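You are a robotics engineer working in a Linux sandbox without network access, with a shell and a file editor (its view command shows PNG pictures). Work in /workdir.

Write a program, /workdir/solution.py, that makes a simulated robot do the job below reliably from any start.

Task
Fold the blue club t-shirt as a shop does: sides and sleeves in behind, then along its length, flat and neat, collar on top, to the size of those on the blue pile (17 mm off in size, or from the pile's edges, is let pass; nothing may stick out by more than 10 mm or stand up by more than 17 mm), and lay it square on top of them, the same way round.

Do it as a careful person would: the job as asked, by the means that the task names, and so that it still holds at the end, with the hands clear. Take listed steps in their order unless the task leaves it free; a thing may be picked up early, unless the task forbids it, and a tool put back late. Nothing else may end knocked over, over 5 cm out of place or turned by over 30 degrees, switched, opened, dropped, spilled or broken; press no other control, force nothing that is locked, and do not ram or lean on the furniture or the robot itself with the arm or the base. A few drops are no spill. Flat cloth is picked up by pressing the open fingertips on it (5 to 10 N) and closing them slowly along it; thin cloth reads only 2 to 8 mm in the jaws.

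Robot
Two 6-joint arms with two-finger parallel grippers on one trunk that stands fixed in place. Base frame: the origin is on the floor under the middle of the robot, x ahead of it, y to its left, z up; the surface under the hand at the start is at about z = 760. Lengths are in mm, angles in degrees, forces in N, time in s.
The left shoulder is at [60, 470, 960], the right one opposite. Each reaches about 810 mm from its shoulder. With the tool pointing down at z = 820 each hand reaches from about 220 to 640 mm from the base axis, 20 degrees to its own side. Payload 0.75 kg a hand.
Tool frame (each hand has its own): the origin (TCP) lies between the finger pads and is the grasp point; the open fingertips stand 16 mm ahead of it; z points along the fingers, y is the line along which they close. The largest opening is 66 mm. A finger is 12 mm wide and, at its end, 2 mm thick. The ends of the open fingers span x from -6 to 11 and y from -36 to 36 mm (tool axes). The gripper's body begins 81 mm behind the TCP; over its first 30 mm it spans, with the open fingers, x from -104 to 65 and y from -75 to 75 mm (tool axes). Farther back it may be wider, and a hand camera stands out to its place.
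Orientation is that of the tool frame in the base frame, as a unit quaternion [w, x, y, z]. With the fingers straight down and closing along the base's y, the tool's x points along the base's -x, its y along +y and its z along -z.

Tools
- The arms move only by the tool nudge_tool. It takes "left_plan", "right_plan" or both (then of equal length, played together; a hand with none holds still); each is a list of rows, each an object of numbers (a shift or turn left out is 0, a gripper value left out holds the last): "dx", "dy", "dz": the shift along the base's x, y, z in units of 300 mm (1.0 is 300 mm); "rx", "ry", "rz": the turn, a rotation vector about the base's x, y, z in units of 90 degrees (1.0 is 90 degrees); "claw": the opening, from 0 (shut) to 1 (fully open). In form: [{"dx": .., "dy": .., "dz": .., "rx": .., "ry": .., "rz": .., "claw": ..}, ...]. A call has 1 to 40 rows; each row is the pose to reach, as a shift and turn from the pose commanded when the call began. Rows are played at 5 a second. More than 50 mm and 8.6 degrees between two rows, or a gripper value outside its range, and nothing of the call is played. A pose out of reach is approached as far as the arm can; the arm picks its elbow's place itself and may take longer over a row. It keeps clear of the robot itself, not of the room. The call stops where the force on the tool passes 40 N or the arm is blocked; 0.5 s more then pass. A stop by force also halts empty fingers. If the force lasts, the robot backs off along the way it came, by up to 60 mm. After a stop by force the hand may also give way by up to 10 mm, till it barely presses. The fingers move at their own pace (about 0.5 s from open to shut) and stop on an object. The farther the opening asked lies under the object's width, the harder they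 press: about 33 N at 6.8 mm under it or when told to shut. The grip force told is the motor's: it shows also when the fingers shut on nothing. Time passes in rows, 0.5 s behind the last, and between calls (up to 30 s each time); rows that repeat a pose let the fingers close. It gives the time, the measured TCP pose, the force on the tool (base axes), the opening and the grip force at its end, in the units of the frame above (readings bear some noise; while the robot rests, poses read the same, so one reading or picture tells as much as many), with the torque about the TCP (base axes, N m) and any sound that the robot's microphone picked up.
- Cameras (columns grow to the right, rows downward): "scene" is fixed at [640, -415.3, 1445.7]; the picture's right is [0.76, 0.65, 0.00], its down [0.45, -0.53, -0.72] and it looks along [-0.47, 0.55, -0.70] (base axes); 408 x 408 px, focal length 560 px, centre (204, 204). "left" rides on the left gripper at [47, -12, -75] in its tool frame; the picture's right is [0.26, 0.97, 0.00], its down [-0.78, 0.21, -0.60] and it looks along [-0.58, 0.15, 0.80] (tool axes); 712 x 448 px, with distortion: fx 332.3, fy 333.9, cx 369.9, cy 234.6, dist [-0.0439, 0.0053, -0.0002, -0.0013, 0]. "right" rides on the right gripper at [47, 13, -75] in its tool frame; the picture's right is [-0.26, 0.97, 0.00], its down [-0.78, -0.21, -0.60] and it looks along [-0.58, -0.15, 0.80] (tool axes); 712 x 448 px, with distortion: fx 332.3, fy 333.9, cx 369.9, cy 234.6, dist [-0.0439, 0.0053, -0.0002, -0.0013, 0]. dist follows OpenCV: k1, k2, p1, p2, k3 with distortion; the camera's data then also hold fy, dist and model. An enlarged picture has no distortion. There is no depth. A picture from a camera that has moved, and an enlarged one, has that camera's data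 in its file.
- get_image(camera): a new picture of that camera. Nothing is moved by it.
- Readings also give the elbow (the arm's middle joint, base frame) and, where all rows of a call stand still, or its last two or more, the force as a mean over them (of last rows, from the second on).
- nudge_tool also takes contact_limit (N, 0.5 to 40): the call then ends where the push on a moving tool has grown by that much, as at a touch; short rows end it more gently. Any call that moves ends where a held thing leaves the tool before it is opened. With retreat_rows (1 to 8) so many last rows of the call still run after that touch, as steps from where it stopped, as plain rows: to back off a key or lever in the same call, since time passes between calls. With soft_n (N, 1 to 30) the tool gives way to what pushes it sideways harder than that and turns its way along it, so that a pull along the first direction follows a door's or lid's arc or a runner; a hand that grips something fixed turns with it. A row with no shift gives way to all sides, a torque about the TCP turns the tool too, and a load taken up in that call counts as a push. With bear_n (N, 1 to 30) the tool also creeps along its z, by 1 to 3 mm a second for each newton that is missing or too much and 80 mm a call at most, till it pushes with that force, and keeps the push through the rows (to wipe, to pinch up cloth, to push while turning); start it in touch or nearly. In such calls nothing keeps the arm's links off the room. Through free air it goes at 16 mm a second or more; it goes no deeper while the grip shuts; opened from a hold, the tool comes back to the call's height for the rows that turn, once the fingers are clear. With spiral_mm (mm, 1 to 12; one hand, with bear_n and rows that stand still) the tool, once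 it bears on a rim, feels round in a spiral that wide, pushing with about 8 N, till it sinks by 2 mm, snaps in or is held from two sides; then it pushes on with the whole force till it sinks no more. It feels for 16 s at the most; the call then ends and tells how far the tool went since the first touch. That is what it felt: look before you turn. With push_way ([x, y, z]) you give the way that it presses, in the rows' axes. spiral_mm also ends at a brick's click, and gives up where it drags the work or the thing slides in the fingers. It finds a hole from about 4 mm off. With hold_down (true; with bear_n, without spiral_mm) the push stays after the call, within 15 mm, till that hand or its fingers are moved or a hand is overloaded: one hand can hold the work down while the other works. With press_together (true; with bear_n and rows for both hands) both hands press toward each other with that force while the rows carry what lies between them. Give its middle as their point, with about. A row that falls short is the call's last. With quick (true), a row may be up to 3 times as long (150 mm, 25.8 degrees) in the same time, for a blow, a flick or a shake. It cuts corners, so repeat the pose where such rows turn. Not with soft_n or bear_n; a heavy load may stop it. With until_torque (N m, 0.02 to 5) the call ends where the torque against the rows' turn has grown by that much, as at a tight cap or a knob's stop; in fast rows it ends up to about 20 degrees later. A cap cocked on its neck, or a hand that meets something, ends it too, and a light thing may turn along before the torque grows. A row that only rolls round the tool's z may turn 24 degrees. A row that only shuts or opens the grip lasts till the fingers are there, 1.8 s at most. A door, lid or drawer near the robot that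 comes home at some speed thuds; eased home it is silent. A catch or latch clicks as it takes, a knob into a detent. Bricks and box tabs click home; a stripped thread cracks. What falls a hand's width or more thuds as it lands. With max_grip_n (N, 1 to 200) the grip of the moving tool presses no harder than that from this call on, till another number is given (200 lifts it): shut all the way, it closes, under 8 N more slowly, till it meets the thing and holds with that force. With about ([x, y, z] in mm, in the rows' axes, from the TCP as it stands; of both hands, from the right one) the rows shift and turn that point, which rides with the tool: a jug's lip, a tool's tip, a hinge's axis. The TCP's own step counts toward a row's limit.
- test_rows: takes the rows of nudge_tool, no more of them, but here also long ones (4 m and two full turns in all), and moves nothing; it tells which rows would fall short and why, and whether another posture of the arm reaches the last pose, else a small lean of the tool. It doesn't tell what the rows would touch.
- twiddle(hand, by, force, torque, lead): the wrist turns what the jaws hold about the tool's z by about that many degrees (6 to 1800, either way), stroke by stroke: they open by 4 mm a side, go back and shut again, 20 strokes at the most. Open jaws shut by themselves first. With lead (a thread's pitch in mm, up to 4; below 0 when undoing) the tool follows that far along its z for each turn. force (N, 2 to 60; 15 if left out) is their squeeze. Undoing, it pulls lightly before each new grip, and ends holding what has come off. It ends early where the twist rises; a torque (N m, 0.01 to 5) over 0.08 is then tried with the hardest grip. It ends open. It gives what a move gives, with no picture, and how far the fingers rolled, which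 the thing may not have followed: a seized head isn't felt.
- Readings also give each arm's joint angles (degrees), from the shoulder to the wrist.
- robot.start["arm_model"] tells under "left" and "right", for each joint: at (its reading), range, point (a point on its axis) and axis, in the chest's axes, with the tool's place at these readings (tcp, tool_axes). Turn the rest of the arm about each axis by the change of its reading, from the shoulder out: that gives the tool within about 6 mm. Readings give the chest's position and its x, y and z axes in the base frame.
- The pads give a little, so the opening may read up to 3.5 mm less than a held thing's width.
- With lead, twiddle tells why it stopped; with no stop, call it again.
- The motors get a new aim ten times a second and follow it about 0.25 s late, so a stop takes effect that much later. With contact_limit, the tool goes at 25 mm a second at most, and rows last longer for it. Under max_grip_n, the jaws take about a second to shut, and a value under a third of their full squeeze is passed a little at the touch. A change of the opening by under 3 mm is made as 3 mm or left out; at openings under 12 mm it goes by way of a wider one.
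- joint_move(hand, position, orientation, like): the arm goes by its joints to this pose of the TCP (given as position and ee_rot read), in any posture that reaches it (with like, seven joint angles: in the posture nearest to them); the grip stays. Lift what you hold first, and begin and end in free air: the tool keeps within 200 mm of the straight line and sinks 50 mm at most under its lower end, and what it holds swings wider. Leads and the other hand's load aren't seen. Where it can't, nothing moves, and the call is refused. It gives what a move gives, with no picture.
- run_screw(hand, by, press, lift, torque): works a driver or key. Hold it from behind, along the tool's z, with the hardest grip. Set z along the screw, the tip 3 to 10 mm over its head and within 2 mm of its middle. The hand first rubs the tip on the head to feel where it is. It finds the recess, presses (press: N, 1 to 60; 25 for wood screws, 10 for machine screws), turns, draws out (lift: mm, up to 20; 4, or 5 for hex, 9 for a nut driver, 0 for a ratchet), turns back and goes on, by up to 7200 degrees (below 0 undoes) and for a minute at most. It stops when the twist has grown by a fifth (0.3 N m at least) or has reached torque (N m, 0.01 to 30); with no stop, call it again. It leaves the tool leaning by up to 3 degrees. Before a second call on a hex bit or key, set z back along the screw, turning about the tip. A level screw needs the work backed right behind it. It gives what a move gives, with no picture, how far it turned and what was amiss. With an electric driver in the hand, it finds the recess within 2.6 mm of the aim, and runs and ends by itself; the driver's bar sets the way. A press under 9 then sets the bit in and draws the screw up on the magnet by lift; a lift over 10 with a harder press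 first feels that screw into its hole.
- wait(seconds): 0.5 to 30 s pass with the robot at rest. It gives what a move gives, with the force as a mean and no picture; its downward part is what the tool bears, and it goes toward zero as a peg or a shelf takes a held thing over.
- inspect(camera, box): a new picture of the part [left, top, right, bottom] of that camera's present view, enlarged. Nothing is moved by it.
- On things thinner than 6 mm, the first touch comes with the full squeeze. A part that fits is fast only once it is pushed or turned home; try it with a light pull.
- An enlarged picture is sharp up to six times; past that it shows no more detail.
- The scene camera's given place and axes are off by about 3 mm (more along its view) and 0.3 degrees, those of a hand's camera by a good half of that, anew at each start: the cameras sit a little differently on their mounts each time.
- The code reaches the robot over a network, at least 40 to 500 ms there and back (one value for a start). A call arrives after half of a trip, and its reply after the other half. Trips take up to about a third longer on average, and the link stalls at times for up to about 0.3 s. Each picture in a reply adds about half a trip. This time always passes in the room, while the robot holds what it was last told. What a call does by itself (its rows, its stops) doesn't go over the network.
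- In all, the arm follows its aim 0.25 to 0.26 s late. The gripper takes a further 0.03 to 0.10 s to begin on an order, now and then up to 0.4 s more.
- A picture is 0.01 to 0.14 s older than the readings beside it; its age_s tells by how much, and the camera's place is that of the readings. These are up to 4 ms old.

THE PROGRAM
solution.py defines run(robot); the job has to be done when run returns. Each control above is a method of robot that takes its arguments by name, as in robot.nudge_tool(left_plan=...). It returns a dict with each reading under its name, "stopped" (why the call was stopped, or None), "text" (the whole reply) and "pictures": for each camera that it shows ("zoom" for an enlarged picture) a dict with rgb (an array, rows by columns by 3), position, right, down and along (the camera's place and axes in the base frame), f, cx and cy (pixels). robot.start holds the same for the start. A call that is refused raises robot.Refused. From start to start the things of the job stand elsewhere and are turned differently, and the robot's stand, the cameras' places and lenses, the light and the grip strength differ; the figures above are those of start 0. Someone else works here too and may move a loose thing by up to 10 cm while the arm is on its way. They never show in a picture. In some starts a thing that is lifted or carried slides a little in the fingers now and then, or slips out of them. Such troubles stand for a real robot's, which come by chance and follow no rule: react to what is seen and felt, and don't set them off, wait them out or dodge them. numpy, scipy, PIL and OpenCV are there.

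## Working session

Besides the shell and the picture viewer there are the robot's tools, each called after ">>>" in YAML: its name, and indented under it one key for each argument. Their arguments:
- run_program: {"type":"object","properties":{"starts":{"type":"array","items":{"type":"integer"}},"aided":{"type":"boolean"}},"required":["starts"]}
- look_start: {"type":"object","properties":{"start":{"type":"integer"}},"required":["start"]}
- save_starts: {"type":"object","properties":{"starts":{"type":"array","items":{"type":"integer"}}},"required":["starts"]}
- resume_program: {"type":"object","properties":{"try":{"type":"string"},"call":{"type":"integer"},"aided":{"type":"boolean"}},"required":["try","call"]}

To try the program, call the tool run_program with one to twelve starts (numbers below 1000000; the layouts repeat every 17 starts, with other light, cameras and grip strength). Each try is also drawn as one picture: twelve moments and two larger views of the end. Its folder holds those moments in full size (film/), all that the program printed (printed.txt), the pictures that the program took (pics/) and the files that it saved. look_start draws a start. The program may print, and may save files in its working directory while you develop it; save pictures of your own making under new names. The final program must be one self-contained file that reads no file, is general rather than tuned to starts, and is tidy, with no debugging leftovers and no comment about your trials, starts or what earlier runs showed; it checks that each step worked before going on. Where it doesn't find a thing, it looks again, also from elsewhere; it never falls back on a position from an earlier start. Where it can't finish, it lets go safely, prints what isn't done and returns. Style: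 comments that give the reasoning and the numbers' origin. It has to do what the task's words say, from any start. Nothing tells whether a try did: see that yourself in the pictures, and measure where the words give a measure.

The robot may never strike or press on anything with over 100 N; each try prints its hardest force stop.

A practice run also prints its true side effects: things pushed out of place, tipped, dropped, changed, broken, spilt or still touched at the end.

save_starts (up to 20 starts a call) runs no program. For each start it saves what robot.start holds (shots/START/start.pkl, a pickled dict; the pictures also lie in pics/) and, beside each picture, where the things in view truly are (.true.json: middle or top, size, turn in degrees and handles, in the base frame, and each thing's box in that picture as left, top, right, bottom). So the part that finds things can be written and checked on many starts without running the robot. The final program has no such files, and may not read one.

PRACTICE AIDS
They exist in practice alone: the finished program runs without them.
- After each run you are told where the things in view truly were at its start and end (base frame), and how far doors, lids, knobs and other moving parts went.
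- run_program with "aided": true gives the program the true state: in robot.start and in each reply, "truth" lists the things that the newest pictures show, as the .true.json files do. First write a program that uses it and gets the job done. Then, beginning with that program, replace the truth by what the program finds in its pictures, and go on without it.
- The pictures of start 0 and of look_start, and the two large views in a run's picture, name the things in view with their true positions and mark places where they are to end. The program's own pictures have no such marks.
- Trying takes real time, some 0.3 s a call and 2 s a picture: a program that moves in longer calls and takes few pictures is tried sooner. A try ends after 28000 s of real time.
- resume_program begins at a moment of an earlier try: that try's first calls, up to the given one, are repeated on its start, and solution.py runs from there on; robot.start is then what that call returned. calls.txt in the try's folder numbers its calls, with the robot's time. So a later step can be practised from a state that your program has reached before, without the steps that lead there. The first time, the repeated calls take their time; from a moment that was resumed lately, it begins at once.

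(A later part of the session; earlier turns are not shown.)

View /workdir/runs/040_start5/z_landed.png

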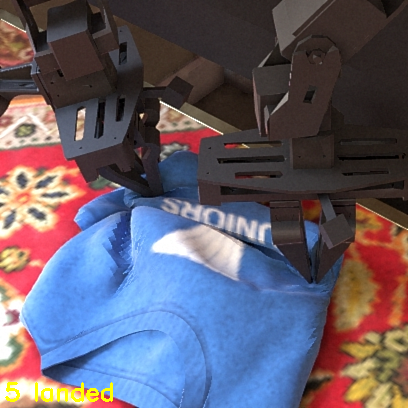

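```bash
cd /workdir && ls && wc -l src/* && cat mk.sh
```

```text
crop.py
exp.py
fake.py
lib0.py
mk.sh
mont.py
o0.py
off.py
old
old_c_arm.py
old_c_arm2.py
old_xlib.py
pics
probe.py
runs
seq.py
shots
solution.py
src
st.sh
start0
t1.py
t10.py
t11.py
t12.py
t13.py
t14.py
t15.py
t16.py
t17.py
t18.py
t19.py
t2.py
t20.py
t21.py
t22.py
t3.py
t4.py
t5.py
t6.py
t7.py
t8.py
t9.py
t_body.py
t_lag.py
t_map.py
t_reach.py
t_survey.py
v
xlib.py
   64 src/a_head.py
  241 src/b_view.py
  383 src/c_arm.py
  243 src/d_sight.py
   67 src/dbg.py
  166 src/e_cloth.py
  267 src/f_fold.py
  164 src/g_pile.py
 1595 total
#!/bin/bash
# builds the practice program: library + debugging aids + experiment
cd /workdir; cat src/[a-z]_*.py src/dbg.py xlib.py ${1:-exp.py} > solution.py; python3 -c "import ast;ast.parse(open('/workdir/solution.py').read())"; date
```

```bash
cd /workdir && cat src/a_head.py src/b_view.py src/c_arm.py
```

```text
import re

import numpy as np
import cv2
from scipy import ndimage
from scipy.optimize import least_squares
from scipy.spatial.transform import Rotation

HANDS = ("left", "right")
TABLE_Z = 760.0
UP = np.array([0.0, 0.0, 1.0])


def unit(v):
    v = np.asarray(v, float)
    return v / max(np.linalg.norm(v), 1e-9)


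def norm(v):
    return float(np.linalg.norm(v))


def rot(vector):
    """Rotation matrix of a rotation vector in radians."""
    return cv2.Rodrigues(np.asarray(vector, float))[0]


def rotvec(matrix):
    return Rotation.from_matrix(matrix).as_rotvec()


def at(xy, height=0.0):
    """The point so far above the table."""
    return np.array([xy[0], xy[1], TABLE_Z + height])


def across(v):
    """A plane vector turned a quarter turn to the left."""
    return np.array([-v[1], v[0]])


def heading(degrees):
    return np.array([np.cos(np.radians(degrees)), np.sin(np.radians(degrees))])


def bearing(v):
    return float(np.degrees(np.arctan2(v[1], v[0])))


def wrap(degrees):
    return (degrees + 180.0) % 360.0 - 180.0


def disc(radius):
    return cv2.getStructuringElement(cv2.MORPH_ELLIPSE, (2 * radius + 1,) * 2)


def grow(mask, radius):
    return cv2.dilate(mask.astype(np.uint8), disc(radius)) > 0


def shrink(mask, radius):
    return cv2.erode(mask.astype(np.uint8), disc(radius)) > 0


# ---------------------------------------------------------------- pictures

# Top views are drawn on one grid over the table: rows run along x, columns along y.
CELL = 1.5
GRID_ORIGIN = np.array([150.0, -810.0])
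GRID_SHAPE = (520, 1000)

# Outlines of the fingers in the left camera, as tangents (right, down); the right
# camera is its mirror image. They are drawn a little wide, as the mounts vary.
OPEN_FINGERS = (
    [(-1.3, -0.27), (-0.30, -0.335), (-0.30, -0.21), (-0.90, 0.78), (-1.3, 0.78)],
    [(0.325, -0.175), (0.262, -0.07), (0.435, 0.78), (1.3, 0.78), (1.3, 0.30), (0.87, 0.13)],
)
SHUT_FINGERS = (
    [(0.01, -0.26), (-0.30, -0.13), (-0.52, -0.16), (-0.67, -0.07), (-0.79, 0.20), (-0.80, 0.38),
     (-1.1, 0.78), (1.0, 0.78), (0.91, 0.35), (0.82, 0.13), (0.46, 0.05)],
)


def to_cells(xy):
    """Table coordinates to (column, row) of the grid."""
    return ((np.asarray(xy, float)[..., :2] - GRID_ORIGIN) / CELL)[..., ::-1]


def from_cells(cells):
    return np.asarray(cells, float)[..., ::-1] * CELL + GRID_ORIGIN


GRID_XY = from_cells(np.dstack(np.meshgrid(np.arange(GRID_SHAPE[1]),
                                           np.arange(GRID_SHAPE[0])))).astype(np.float32)


def blueness(rgb):
    """How much of a pixel's colour is blue over red, -1 to 1, whatever its brightness."""
    rgb = rgb.astype(np.float32)
    return (rgb[..., 2] - rgb[..., 0]) / (rgb[..., 2] + rgb[..., 0] + 16.0)


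class View:
    """One picture with its camera; place and axes are corrected once it has been located."""

    def __init__(self, picture, camera, opening=None):
        self.camera = camera
        self.rgb = np.asarray(picture["rgb"])
        self.told_place = np.array(picture["position"], float)
        axes = np.array([picture["right"], picture["down"], picture["along"]], float).T
        self.told_axes = Rotation.from_matrix(axes).as_matrix()
        self.place, self.axes = self.told_place.copy(), self.told_axes.copy()
        self.focal = np.array([picture["f"], picture.get("fy", picture["f"])], float)
        self.centre = np.array([picture["cx"], picture["cy"]], float)
        self.dist = np.array(picture.get("dist", np.zeros(5)), float)
        self.located = False
        self.clear = np.ones(self.rgb.shape[:2], np.uint8)
        if opening is not None:
            for outline in OPEN_FINGERS if opening > 60 else SHUT_FINGERS + OPEN_FINGERS * (opening > 12):
                outline = np.array(outline) * (1 if camera == "left" else -1, 1)
                cv2.fillPoly(self.clear, [np.int32(np.round(self.pixels(outline)))], 0)

    def pixels(self, tangents):
        x, y = tangents[..., 0], tangents[..., 1]
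        k1, k2, p1, p2, k3 = self.dist.astype(x.dtype)
        r2 = np.minimum(x * x + y * y, 3.0)
        gain = 1 + r2 * (k1 + r2 * (k2 + r2 * k3))
        u = x * gain + 2 * p1 * x * y + p2 * (r2 + 2 * x * x)
        v = y * gain + 2 * p2 * x * y + p1 * (r2 + 2 * y * y)
        return np.stack([u, v], -1) * self.focal.astype(x.dtype) + self.centre.astype(x.dtype)

    def tangents(self, points):
        """Directions of base-frame points in the camera; points behind it land far outside."""
        points = np.asarray(points)
        local = (points - self.place.astype(points.dtype)) @ self.axes.astype(points.dtype)
        return np.where(local[..., 2:] > 5, local[..., :2] / np.maximum(local[..., 2:], 5), 3)

    def project(self, points):
        return self.pixels(self.tangents(points))

    def rays(self, pixels):
        matrix = np.array([[self.focal[0], 0, self.centre[0]], [0, self.focal[1], self.centre[1]], [0, 0, 1]])
        flat = cv2.undistortPoints(np.asarray(pixels, float).reshape(-1, 1, 2), matrix, self.dist)[:, 0]
        return np.c_[flat, np.ones(len(flat))] @ self.axes.T

    def on_plane(self, pixels, height=0.0):
        rays = self.rays(pixels)
        return (self.place + rays * ((TABLE_Z + height - self.place[2]) / rays[:, 2:]))[:, :2]

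    def from_above(self, height=0.0):
        """The picture redrawn on the grid: colours, what is seen, and mm per pixel there."""
        points = np.dstack([GRID_XY, np.full(GRID_SHAPE, TABLE_Z + height, np.float32)])
        uv = np.ascontiguousarray(self.project(points), np.float32)
        colours = cv2.remap(self.rgb, uv, None, cv2.INTER_LINEAR)
        seen = cv2.remap(self.clear * 255, uv, None, cv2.INTER_LINEAR) > 250
        offset = points - self.place.astype(np.float32)
        reach = np.linalg.norm(offset, axis=2)
        depth = np.maximum(offset @ self.axes[:, 2].astype(np.float32), 1)
        coarse = np.sqrt(depth ** 3 / max(self.place[2] - TABLE_Z - height, 1)) / self.focal[0]
        return colours, seen & (reach < 4 * (self.place[2] - TABLE_Z)), coarse.astype(np.float32)

    def pattern(self):
        """The table cover's pattern from above, free of the lighting, and where it shows."""
        colours, seen, coarse = self.from_above()
        smooth = cv2.GaussianBlur(colours, (0, 0), 1.0)
        blue = shrink(blueness(smooth) > 0.15, 3)
        lit = cv2.blur(smooth.max(2), (9, 9)) > 14
        seen = shrink(seen & lit & ~grow(blue, 7), 1) & (coarse < 4.5)
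        weight = seen.astype(np.float32)
        green = np.log(smooth[..., 1].astype(np.float32) + 12)
        mean = cv2.GaussianBlur(green * weight, (0, 0), 6) / (cv2.GaussianBlur(weight, (0, 0), 6) + 1e-6)
        return (green - mean) * weight, seen, coarse


def match_patches(pattern, seen, reference, known, search, half=14, most=110):
    """Pairs of table points that show the same piece of pattern in two top views."""
    size = (2 * half + 1,) * 2
    whole = cv2.blur(seen.astype(np.float32), size) > 0.97
    whole &= cv2.blur(pattern * pattern, size) > 0.08 ** 2
    whole &= cv2.blur(known.astype(np.float32), size) > 0.8
    margin = half + search
    whole[:margin] = whole[-margin - 1:] = whole[:, :margin] = whole[:, -margin - 1:] = False
    stride = max(6, int(np.sqrt(whole.sum() / most)))
    pairs = []
    for row, col in np.argwhere(whole[::stride, ::stride]) * stride:
        patch = pattern[row - half:row + half + 1, col - half:col + half + 1]
        area = reference[row - margin:row + margin + 1, col - margin:col + margin + 1]
        score = cv2.matchTemplate(area, patch, cv2.TM_CCOEFF_NORMED)
        _, best, _, (u, v) = cv2.minMaxLoc(score)
        if best < 0.55 or not (0 < u < 2 * search and 0 < v < 2 * search):
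            continue
        du = (score[v, u + 1] - score[v, u - 1]) / (2 * (2 * best - score[v, u + 1] - score[v, u - 1]) + 1e-9)
        dv = (score[v + 1, u] - score[v - 1, u]) / (2 * (2 * best - score[v + 1, u] - score[v - 1, u]) + 1e-9)
        pairs.append([(col, row), (col + u + du - search, row + v + dv - search)])
    return from_cells(np.array(pairs, float).reshape(-1, 2, 2))


def consistent(pairs, tolerance):
    """The pairs that one mapping between two views of a plane explains."""
    if len(pairs) < 8:
        return pairs[:0]
    _, good = cv2.findHomography(pairs[:, 0], pairs[:, 1], cv2.RANSAC, tolerance)
    good = np.zeros(len(pairs), bool) if good is None else good[:, 0] > 0
    return pairs[good] if good.sum() >= max(8, 0.3 * len(pairs)) else pairs[:0]


def local_rays(view, xy):
    return (np.c_[xy, np.full(len(xy), TABLE_Z)] - view.place) @ view.axes


def hit_table(place, axes, rays):
    rays = rays @ axes.T
    return place[:2] + rays[:, :2] * ((TABLE_Z - place[2]) / rays[:, 2:])


class TableMap:
    """The pattern of the table cover as a map, on which every later picture is located.

    The arms' readings are degrees off, which is centimetres on the table; the
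    pattern gives a camera's place to about a millimetre.
    """

    def __init__(self, views):
        for search, tolerance in ((40, 5.0), (10, 2.5), (4, 1.5)):
            links = self.adjust(views, search, tolerance)
        self.sum = np.zeros(GRID_SHAPE, np.float32)
        self.weight = np.zeros(GRID_SHAPE, np.float32)
        for view, count in zip(views, links):
            view.located = count >= 25
            if view.located:
                self.add(view)

    @staticmethod
    def adjust(views, search, tolerance):
        """Move all cameras till their pictures agree; the told poses are weak anchors."""
        tops = [view.pattern() for view in views]
        ties, links = [], np.zeros(len(views), int)
        for i in range(len(views)):
            for j in range(i):
                pairs = consistent(match_patches(*tops[i][:2], *tops[j][:2], search, most=50), tolerance)
                if len(pairs):
                    ties.append((i, j, local_rays(views[i], pairs[:, 0]), local_rays(views[j], pairs[:, 1])))
                    links[[i, j]] += len(pairs)
        # Errors of the told poses as the robot's description gives them (mm, radians).
        slack = np.array([[3] * 3 + [0.005] * 3 if v.camera == "scene" else [7] * 3 + [0.07] * 3 for v in views])

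        now = np.array([np.r_[v.place - v.told_place, rotvec(v.axes @ v.told_axes.T)] for v in views])

        def poses(x):
            moves = now + x.reshape(-1, 6) * slack
            return [(v.told_place + d[:3], rot(d[3:]) @ v.told_axes) for v, d in zip(views, moves)]

        def misfit(x):
            cameras = poses(x)
            gaps = [(hit_table(*cameras[i], a) - hit_table(*cameras[j], b)).ravel() for i, j, a, b in ties]
            return np.concatenate([gap / np.sqrt(1 + np.abs(gap)) for gap in gaps] + [x + (now / slack).ravel()])

        for view, pose in zip(views, poses(least_squares(misfit, np.zeros(now.size), max_nfev=15).x)):
            view.place, view.axes = pose
        return links

    def add(self, view, only_new=False):
        pattern, seen, coarse = view.pattern()
        weight = seen / np.maximum(coarse, 1.0) ** 4
        if only_new:
            weight[self.weight > 0] *= 0.05
        self.sum += pattern * weight
        self.weight += weight

    def locate(self, view, search=30):
        """Correct a view's pose by the map; it keeps its predicted pose if too little pattern shows."""
        reference = self.sum / (self.weight + 1e-9)
        place, axes = view.place, view.axes
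        slack = np.array([6.0] * 3 + [0.03] * 3)
        for reach, tolerance in ((search, 4.0), (5, 1.5)):
            pattern, seen, _ = view.pattern()
            pairs = consistent(match_patches(pattern, seen, reference, self.weight > 0, reach), tolerance)
            if len(pairs) < 12:
                view.place, view.axes = place, axes
                return False
            rays = local_rays(view, pairs[:, 0])

            def misfit(x):
                d = x * slack
                return np.r_[(hit_table(place + d[:3], rot(d[3:]) @ axes, rays) - pairs[:, 1]).ravel(), x]

            fit = least_squares(misfit, np.zeros(6))
            view.place, view.axes = place + (fit.x * slack)[:3], rot((fit.x * slack)[3:]) @ axes
        view.located = True
        return True


def top_view(views, height=0.0):
    """One picture from above, each spot taken from the views that show it best."""
    total = np.zeros(GRID_SHAPE + (3,), np.float32)
    weights = np.zeros(GRID_SHAPE, np.float32)
    for view in views:
        colours, seen, coarse = view.from_above(height)
        inward = np.minimum(cv2.distanceTransform(seen.astype(np.uint8), cv2.DIST_L2, 3) / 15, 1)
        weight = inward ** 2 / np.maximum(coarse, 0.7) ** 6
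        total += colours * weight[..., None]
        weights += weight
    return (total / (weights[..., None] + 1e-12)).astype(np.uint8), weights > 0


# ---------------------------------------------------------------- arms

TIP = np.array([2.5, 0.0, 16.0])   # middle of the fingertips in the tool frame
JAWS = 66.0
# From the fingertips, in tool axes: the gripper's cross-shaped body; with it the open fingers and the wrist.
BODY = np.array([(x, side * y, z) for x, y in ((-106, 40), (-25, 75), (25, 75), (63, 40))
                 for side in (1, -1) for z in (-97.0, -135.0)])
HAND = np.vstack([BODY, [(x, y, 0) for x in (-9, 9) for y in (-36, 36)],
                  [(*heading(angle) * 52, -250) for angle in range(0, 360, 45)]])
WAYS = np.array([unit(np.r_[heading(angle), slope]) for angle in range(0, 360, 10) for slope in (-1, -0.4, 0, 0.4, 1)])
APART = 14.0      # the least gap between the hands; each may be some millimetres from where it is thought to be
MOST_TURN = 138.0   # of a hand from the way that its arm points; the wrist ends at 175, and leaning uses up some
# Friction holds the three big joints still while their aim is within this much of them.
PLAY = np.radians([0.27, 0.62, 0.55])
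UPPER_ARM_KINK = 11.3   # the line shoulder-elbow leans this much more than the shoulder joint reads


def tool_axes(facing, lean=0.0):
    """Fingers level on the table; the tool leans by `lean` degrees, its tips toward `facing`.

    The hand camera looks toward `facing` too, and the fingers close across it.
    """
    angles = np.stack(np.broadcast_arrays(facing, np.negative(lean)), -1)
    return Rotation.from_euler("ZY", angles, degrees=True).as_matrix() * (-1, 1, -1)


def tipped(axes, way, degrees):
    """Tool axes leaned so much, with the tips toward `way`."""
    turns = np.multiply.outer(np.radians(degrees), np.r_[-across(heading(way)), 0])
    return Rotation.from_rotvec(turns).as_matrix() @ axes


def gaps(left_tip, left_axes, right_tip, right_axes):
    """The gap between the hands for each pair from two stacks of tool axes, by the plane that parts them best."""
    left, right = (WAYS @ (tip[:, None] + axes @ HAND.T) for tip, axes in ((left_tip, left_axes), (right_tip, right_axes)))
    return (right.min(2) - left.max(2)[:, None]).max(2)


class Pose:
< truncated lines 346-430 >
...(self.tcp + lead[:3], rot(lead[3:]) @ self.axes)

    def arrived(self, aim, offset, trust):
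        """Learn from where a move has ended."""
        self.moves += 1
        self.aim = aim
        jacobian = self.jacobian(self.tcp, self.axes)
        gap = np.r_[aim.tip - self.tcp, rotvec(aim.axes @ self.axes.T)]
        self.offset = self.offset + trust * (gap - jacobian[:, :3] @ self.strain - self.offset)
        self.strain = np.clip(np.linalg.lstsq(jacobian, gap - offset, rcond=None)[0][:3], -PLAY, PLAY)
        self.rest = gap - jacobian[:, :3] @ self.strain

    def carried(self, pose, shift):
        """The pose shifted a little by the big joints alone, so that the wrist's play stays out of it."""
        jacobian = self.jacobian(self.tcp, self.axes)[:, :3]
        levers = jacobian[:3] + np.cross(jacobian[3:].T, self.axes @ TIP).T
        turns = np.linalg.solve(levers.T @ levers + 30.0 ** 2 * np.eye(3), levers.T @ shift)
        return Pose(pose.tip + levers @ turns, rot(jacobian[3:] @ turns) @ pose.axes)

    def note(self, view):
        """Learn from a located picture how far the tool is from its reading."""
        turn = view.axes @ view.told_axes.T
        shift = view.place + turn @ (self.tcp - view.told_place) - self.tcp
        scale = np.array([2.0] * 3 + [0.012] * 3)   # how well a picture tells it (mm, radians)
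        rows = self.jacobian(self.tcp, self.axes) / scale[:, None]
        self.sightings.append((self.tcp, self.moves, rows.T @ rows, rows.T @ (np.r_[shift, rotvec(turn)] / scale)))

    def error(self, tcp, axes):
        """Shift and turn from reading to truth, as joint offsets fitted to near and recent sightings."""
        if not self.sightings:
            return np.zeros(6)
        places, moves, normals, sides = map(np.array, zip(*self.sightings[-40:]))
        weights = (0.5 + np.linalg.norm(places - tcp, axis=1) / 100 + 0.3 * np.minimum(self.moves - moves, 3)) ** -2
        offsets = np.linalg.solve(np.eye(6) / 0.04 ** 2 + np.tensordot(weights, normals, 1), weights @ sides)
        return self.jacobian(tcp, axes) @ offsets

    def truth_of(self, tcp, axes, opening=None):
        error = self.error(tcp, axes)
        axes = rot(error[3:]) @ axes
        return Pose(tcp + error[:3] + axes @ TIP, axes, opening)

    def reading_for(self, pose):
        """The reading at which the tool truly has this pose."""
        tcp = pose.tip - pose.axes @ TIP
        error = self.error(tcp, pose.axes)
        error = self.error(tcp - error[:3], rot(-error[3:]) @ pose.axes)
        return tcp - error[:3], rot(-error[3:]) @ pose.axes

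    def spare(self, tip, axes):
        """Degrees (or mm of clearance) left to the nearest limit, for a stack of tool axes."""
        error = self.error(tip - axes[0] @ TIP, axes[0])
        pointing = axes[:, :, 2] @ rot(-error[3:]).T
        wrist = tip - error[:3] - axes @ TIP - pointing * self.hand - self.shoulder
        span, radius = np.linalg.norm(wrist, axis=1), np.linalg.norm(wrist[:, :2], axis=1)
        cosine = (self.upper ** 2 - self.fore ** 2 + span ** 2) / (2 * span * self.upper)
        upper = np.arctan2(radius, wrist[:, 2]) - np.arccos(np.minimum(cosine, 1))
        elbow = self.upper * np.c_[wrist[:, :2] * (np.sin(upper) / radius)[:, None], np.cos(upper)]
        forearm = (wrist - elbow) / self.fore
        pitch = np.c_[-wrist[:, 1], wrist[:, 0], 0 * radius] / radius[:, None]
        ahead, aside, under = (np.sum(pointing * axis, 1) for axis in (forearm, pitch, np.cross(pitch, forearm)))
        bend, roll = np.degrees([np.arctan2(np.hypot(aside, under), ahead), np.arctan2(np.abs(aside), under)])
        body = tip + np.swapaxes(axes @ BODY.T, 1, 2)
        if self.pile is not None:
            over = np.abs(self.pile.local(body)) < (PILE_LENGTH / 2 + 25, PILE_WIDTH / 2 + 25)
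            body[..., 2] -= PILE_TOP * over.all(2)
        clearance = body[..., 2].min(1) - TABLE_Z
        # The arms stand on a bench: a wrist must stay ahead of x = 203 or over z = 980, as test_rows tells.
        bench = np.maximum(*(wrist + self.shoulder - (203, 0, 980)).T[::2])
        # Kept in hand: 14 mm of stretch, 1.5 degrees at the shoulder, 6 at the wrist and 8 mm under the
        # gripper's body. Near the straight wrist, or bent upward from it, the forearm would roll over.
        return np.min([(self.upper + self.fore - 14 - span) / 5, self.most_bend - 6 - bend, clearance - 8,
                       self.most_shoulder - 1.5 - np.degrees(upper) + UPPER_ARM_KINK, bend - 20, 95 - roll, bench / 3], 0)

    def leaned(self, pose):
        """The pose, leaned in the arm's plane no more than the arm needs to reach it, and what is then spare."""
        axes = tipped(pose.axes, bearing(pose.tip - self.shoulder), sorted(range(-60, 110), key=abs))
        spare = self.spare(pose.tip, axes)
        best = np.argmax(np.minimum(spare, 0))
        return Pose(pose.tip, axes[best], pose.opening), spare[best]

    def within_reach(self, pose):
        """The pose with the lean that it needs; if no lean will do, it is drawn in toward the shoulder."""
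        inward = np.r_[unit((self.shoulder - pose.tip)[:2]), 0.0]
        for short in range(0, 300, 3):
            near, spare = self.leaned(pose.shifted(inward * short, pose.opening))
            if spare >= 0:
                break
        return near

    def upright(self, tip, opening=None, turn=0.0):
        """Fingers down at `tip`, turned so much from the way that the arm points."""
        return Pose(tip, tool_axes(bearing(tip - self.shoulder) + turn), opening)

    def gaze(self, point, turn, lean, distance):
        """The pose from which the left camera sees `point` between the open fingers; it leans more if it must."""
        sight = np.array([44.5, -12, -91]) + distance * np.array([-0.332, 0.083, 0.94])   # from the fingertips
        for axes in tool_axes(bearing(point - self.shoulder) + turn, np.arange(lean, 70, 3.0)):
            if self.spare(point - axes @ sight, axes[None])[0] >= 0:
                break
        return Pose(point - axes @ sight, axes, JAWS)

    def halfway(self, first, second):
        """The pose between two others. The wrist can't roll round by the back, so it takes the long way."""
        middle = first.toward(second, 0.5)
        turns = [wrap(pose.facing() - bearing(pose.tip - self.shoulder)) for pose in (first, second)]
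        return self.upright(middle.tip, middle.opening, np.mean(turns)) if np.ptp(turns) > 130 else middle

    def stances(self, tip, ridge, turns):
        """The best ways to stand at `tip` with both fingertips level, for a ridge of cloth that runs along
        `ridge`, the hand's turn being between the two `turns`: their faults, and their tool axes."""
        straight = bearing(tip - self.shoulder)
        turn, lean = np.mgrid[0:360:5, -52:53:4].reshape(2, -1)
        turn = wrap(turn + ridge - straight)
        axes = tool_axes(straight + turn, lean)
        fault = (wrap(2 * (straight + turn - ridge)) / 2) ** 2 + 0.1 * lean ** 2 + 0.005 * turn ** 2
        fault[(self.spare(tip, axes) < 0.5) | (turn < turns[0]) | (turn > turns[1])] = np.inf
        best = np.argsort(fault)[:150]
        return fault[best], axes[best]


class Trouble(Exception):
    """A step has not worked; what lies on the table has to be looked at afresh."""


class Rig:
    """Both arms and their cameras."""

    def __init__(self, robot):
        self.robot = robot
        self.arms = {hand: Arm(hand, robot.start) for hand in HANDS}
        self.map = None

    def pose(self, hand):
        """Where the hand truly is."""
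        arm = self.arms[hand]
        return arm.truth_of(arm.tcp, arm.axes, arm.opening)

    def send(self, rows, **options):
        """One call of the arms' tool; the rows are aims, for each hand."""
        arguments = {}
        for hand in rows[0]:
            start = self.arms[hand].aim
            arguments[hand + "_plan"] = plan = []
            for pose in (row[hand] for row in rows):
                values = np.r_[(pose.tip - start.tip) / 300, rotvec(pose.axes @ start.axes.T) / (np.pi / 2)]
                plan.append(dict(zip(("dx", "dy", "dz", "rx", "ry", "rz"), map(float, values))))
                if pose.opening is not None:
                    plan[-1]["claw"] = float(np.clip(pose.opening / JAWS, 0, 1))
        reply = self.robot.nudge_tool(**arguments, **options)
        for arm in self.arms.values():
            arm.read(reply)
        return reply

    def play(self, plans, fine=False, **options):
        """Play rows of true poses, as many for each hand. Fine moves go on from the last one's error."""
        arms = {hand: self.arms[hand] for hand in plans}
        wanted = [{hand: Pose(*arms[hand].reading_for(pose), pose.opening) for hand, pose in zip(plans, poses)}
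                  for poses in zip(*plans.values())]
        while wanted:
            offsets = {hand: arm.rest if fine else arm.offset for hand, arm in arms.items()}
            aims = [arm.aims_for([row[hand] for row in wanted], offsets[hand]) for hand, arm in arms.items()]
            rows, served, last = [], [], {hand: arm.aim for hand, arm in arms.items()}
            for index, poses in enumerate(zip(*aims)):   # no step may pass 50 mm or 8.6 degrees
                row = dict(zip(arms, poses))
                parts = max(last[hand].steps_to(row[hand], 49.5, 8.5) for hand in arms)
                rows += [{hand: last[hand].toward(row[hand], (i + 1) / parts) for hand in arms} for i in range(parts)]
                served += [index] * (parts - 1) + [index + 1]
                last = row
            reply = self.send(rows[:40], **options)
            # A row that falls short is the call's last; that hand's aim is then as far as it has got.
            short = dict(re.findall(r"(left|right) hand out of reach[^:]*: row (\d+)", reply["text"]))
            end = min([len(rows), 40] + [int(row) for row in short.values()]) - 1
            done = max(served[end], served[end - 1] * (end > 0) + bool(short))
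            for hand, arm in arms.items():
                aim = Pose(rows[end][hand].tip, rows[end][hand].axes)
                if reply["stopped"] or hand in short or norm(aim.tip - arm.tcp - offsets[hand][:3]) > 40:
                    aim = arm.likely_aim(reply["stopped"])
                # Only a free arm tells its usual error, and the first moves tell most.
                free = arm.opening > 20 and not fine and done == len(wanted)
                arm.arrived(aim, offsets[hand], max(0.25, 1 / (1.3 + arm.moves)) * free)
            if reply["stopped"]:
                raise Trouble("a move was stopped: %s" % reply["stopped"])
            goal, wanted = wanted[done - 1], wanted[done:]
            if done and any(norm(goal[hand].tip - arm.tcp) > 45 for hand, arm in arms.items()):
                raise Trouble("an arm has fallen short")

    def reachable(self, poses, linked):
        """The poses as the arms can take them. Linked hands hold one cloth: where one falls short, both give way."""
        for _ in range(3):
            near = {hand: self.arms[hand].within_reach(pose) for hand, pose in poses.items()}
            short = max((near[hand].tip - poses[hand].tip for hand in poses), key=norm)
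            if not linked or norm(short) < 1:
                break
            poses = {hand: pose.shifted(short, pose.opening) for hand, pose in poses.items()}
        if len(near) == 2:   # where the hands come close, the left one leans out of the way
            left, right = near["left"], near["right"]
            axes = tipped(left.axes, bearing(right.tip - left.tip), np.arange(0, 60, 2.0))
            room = np.minimum(gaps(left.tip, axes, right.tip, right.axes[None])[:, 0], APART)
            room[1:] += 5 * np.minimum(self.arms["left"].spare(left.tip, axes)[1:], 0)
            near["left"] = Pose(left.tip, axes[np.argmax(room)], left.opening)
            if room.max() < APART - 6: print('DBG close', room.max(), left.tip, right.tip)
        return near

    def stances(self, grips):
        """Level poses for one hand or both, clear of each other; `grips` holds what Arm.stances takes."""
        faults, axes = zip(*(self.arms[hand].stances(*grip) for hand, grip in grips.items()))
        tips, fault = [grip[0] for grip in grips.values()], faults[0]
        if len(grips) == 2:
            fault = np.where(gaps(tips[0], axes[0], tips[1], axes[1]) < APART, np.inf, np.add.outer(*faults))
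        if np.isinf(fault.min()):
            return None
        best = np.unravel_index(np.argmin(fault), fault.shape)
        return {hand: Pose(tip, stack[i]) for hand, tip, stack, i in zip(grips, tips, axes, best)}

    def go(self, *waypoints, step=42.0, turn=7.5, stay=0, linked=False, fine=False):
        """Lead the hands through waypoints (each a pose for every hand), leaning them as reach demands."""
        last, rows = {hand: self.pose(hand) for hand in waypoints[0]}, []
        for poses in waypoints:
            poses = self.reachable(poses, linked)
            middle = {hand: self.arms[hand].halfway(last[hand], poses[hand]) for hand in poses}
            count = max(middle[hand].steps_to(poses[hand], step / 2, turn / 2) for hand in poses)
            for share in np.linspace(0, 2, count + 1)[1:]:
                ends = (last, middle, share) if share < 1 else (middle, poses, share - 1)
                rows.append(self.reachable({h: ends[0][h].toward(ends[1][h], ends[2]) for h in poses}, linked))
            last = poses
        self.play({hand: [row[hand] for row in rows + rows[-1:] * stay] for hand in last}, fine)

    def settle(self, tips, tolerance=2.0, tries=2):
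        """Friction leaves the fingertips some millimetres off: move on by what is missing."""
        for _ in range(tries):
            plans = {}
            for hand, tip in tips.items():
                now = self.pose(hand)
                if norm(tip - now.tip) > tolerance:
                    plans[hand] = [self.arms[hand].carried(now, (tip - now.tip) * share) for share in (0.6, 1.0)]
            if not plans:
                break
            self.play(plans, fine=True)

    def grip(self, openings, **options):
        """Move the fingers alone."""
        self.send([{hand: self.arms[hand].aim.shifted(0, opening) for hand, opening in openings.items()}], **options)

    def view(self, hand, picture):
        """A hand camera's picture, with its pose as far as the arm's errors are known."""
        arm = self.arms[hand]
        view = View(picture, hand, arm.opening)
        error = arm.error(arm.tcp, arm.axes)
        turn = rot(error[3:])
        view.place = arm.tcp + error[:3] + turn @ (view.told_place - arm.tcp)
        view.axes = turn @ view.told_axes
        return view

    def look(self, hand):
        view = self.view(hand, self.robot.get_image(camera=hand)["pictures"][hand])
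        if self.map is not None and self.map.locate(view):
            self.arms[hand].note(view)
        return view
```

```bash
cd /workdir && sed -n 40,130p src/c_arm.py
```

```text
class Pose:
    """Where the fingertips truly are to be, with the tool's axes and the opening in mm."""

    def __init__(self, tip, axes, opening=None):
        self.tip, self.axes, self.opening = np.array(tip, float), axes, opening

    def shifted(self, by, opening=None):
        return Pose(self.tip + by, self.axes, opening)

    def facing(self):
        """The way that a ridge of cloth between the jaws runs, in degrees."""
        return bearing(-across(self.axes[:2, 1]))

    def steps_to(self, other, step, turn):
        angle = np.degrees(norm(rotvec(other.axes @ self.axes.T)))
        return int(np.ceil(max(1, norm(other.tip - self.tip) / step, angle / turn)))

    def toward(self, other, share):
        turn = rot(rotvec(other.axes @ self.axes.T) * share)
        opening = other.opening
        if opening is not None and self.opening is not None:
            opening = self.opening + (opening - self.opening) * share
        return Pose(self.tip + (other.tip - self.tip) * share, turn @ self.axes, opening)


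class Arm:
    """One arm's geometry, and the gap between its readings and the truth."""

    def __init__(self, name, start):
        self.name = name
        model = start["arm_model"][name]
        points = np.array(model["point"]) + start["chest position"]
        self.shoulder = points[1]
        self.upper, self.fore = norm(points[3] - points[1]), norm(points[5] - points[3])
        self.hand = norm(np.array(model["tcp"]) + start["chest position"] - points[5])
        self.most_shoulder, self.most_bend = model["range"][1][1], model["range"][5][1]
        self.sightings = []
        self.moves = 0
        self.pile = None                       # the frame of the one thing that stands in the way
        self.read(start)
        self.aim = Pose(self.tcp, self.axes)   # the robot's aim, as a reading
        self.strain = np.zeros(3)              # where in its play each big joint rests
        self.offset = np.zeros(6)              # the usual gap from reading to aim, play apart
        self.rest = np.zeros(6)                # that gap after the last move

    def read(self, reply):
        w, x, y, z = reply[self.name + "_ee_rot"]
        self.tcp = np.array(reply[self.name + "_position"], float)
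        self.axes = Rotation.from_quat([x, y, z, w]).as_matrix()
        self.opening = reply[self.name + "_grip_width"]
        self.joints = reply[self.name + "_joint angles"]

    def jacobian(self, tcp, axes):
        """How the tool moves and turns with each of the six joints, elbow up."""
        wrist = tcp - axes[:, 2] * self.hand
        out = unit(wrist - self.shoulder)
        span = min(norm(wrist - self.shoulder), self.upper + self.fore - 0.1)
        pitch = unit([-out[1], out[0], 0.0])
        along = (self.upper ** 2 - self.fore ** 2 + span ** 2) / (2 * span)
        elbow = self.shoulder + out * along + np.cross(out, pitch) * np.sqrt(self.upper ** 2 - along ** 2)
        forearm = unit(wrist - elbow)
        bend = np.cross(forearm, axes[:, 2])
        bend = unit(bend * np.sign(bend @ pitch + 0.3 * norm(bend)) + 0.05 * pitch)
        points = np.array([self.shoulder, self.shoulder, elbow, wrist, wrist, wrist])
        directions = np.array([UP, pitch, pitch, forearm, bend, axes[:, 2]])
        return np.vstack([np.cross(directions, tcp - points).T, directions.T])

    def aims_for(self, readings, offset):
        """Aims that bring the tool to these readings: each joint is led on by its play."""
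        aims, last = [], self.tcp - self.axes[:, 2] * self.hand
        for pose in readings:
            jacobian = self.jacobian(pose.tip, pose.axes)[:, :3]
            wrist = pose.tip - pose.axes[:, 2] * self.hand
            levers = jacobian[:3] + np.cross(jacobian[3:].T, wrist - pose.tip).T
            turns = np.linalg.solve(levers.T @ levers + 10.0 ** 2 * np.eye(3), levers.T @ (wrist - last))
            moving = np.abs(turns) * np.linalg.norm(levers, axis=0) > 0.7
            self.strain = np.where(moving, PLAY * np.sign(turns), self.strain)
            lead = jacobian @ self.strain + offset
            aims.append(Pose(pose.tip + lead[:3], rot(lead[3:]) @ pose.axes, pose.opening))
            last = wrist
        return aims

    def likely_aim(self, stopped):
        """The robot's aim after a move that has ended early; a stop puts it back at the tool."""
        lead = (self.jacobian(self.tcp, self.axes)[:, :3] @ self.strain + self.offset) * (not stopped)
        return Pose(self.tcp + lead[:3], rot(lead[3:]) @ self.axes)

    def arrived(self, aim, offset, trust):
        """Learn from where a move has ended."""
        self.moves += 1
        self.aim = aim
```

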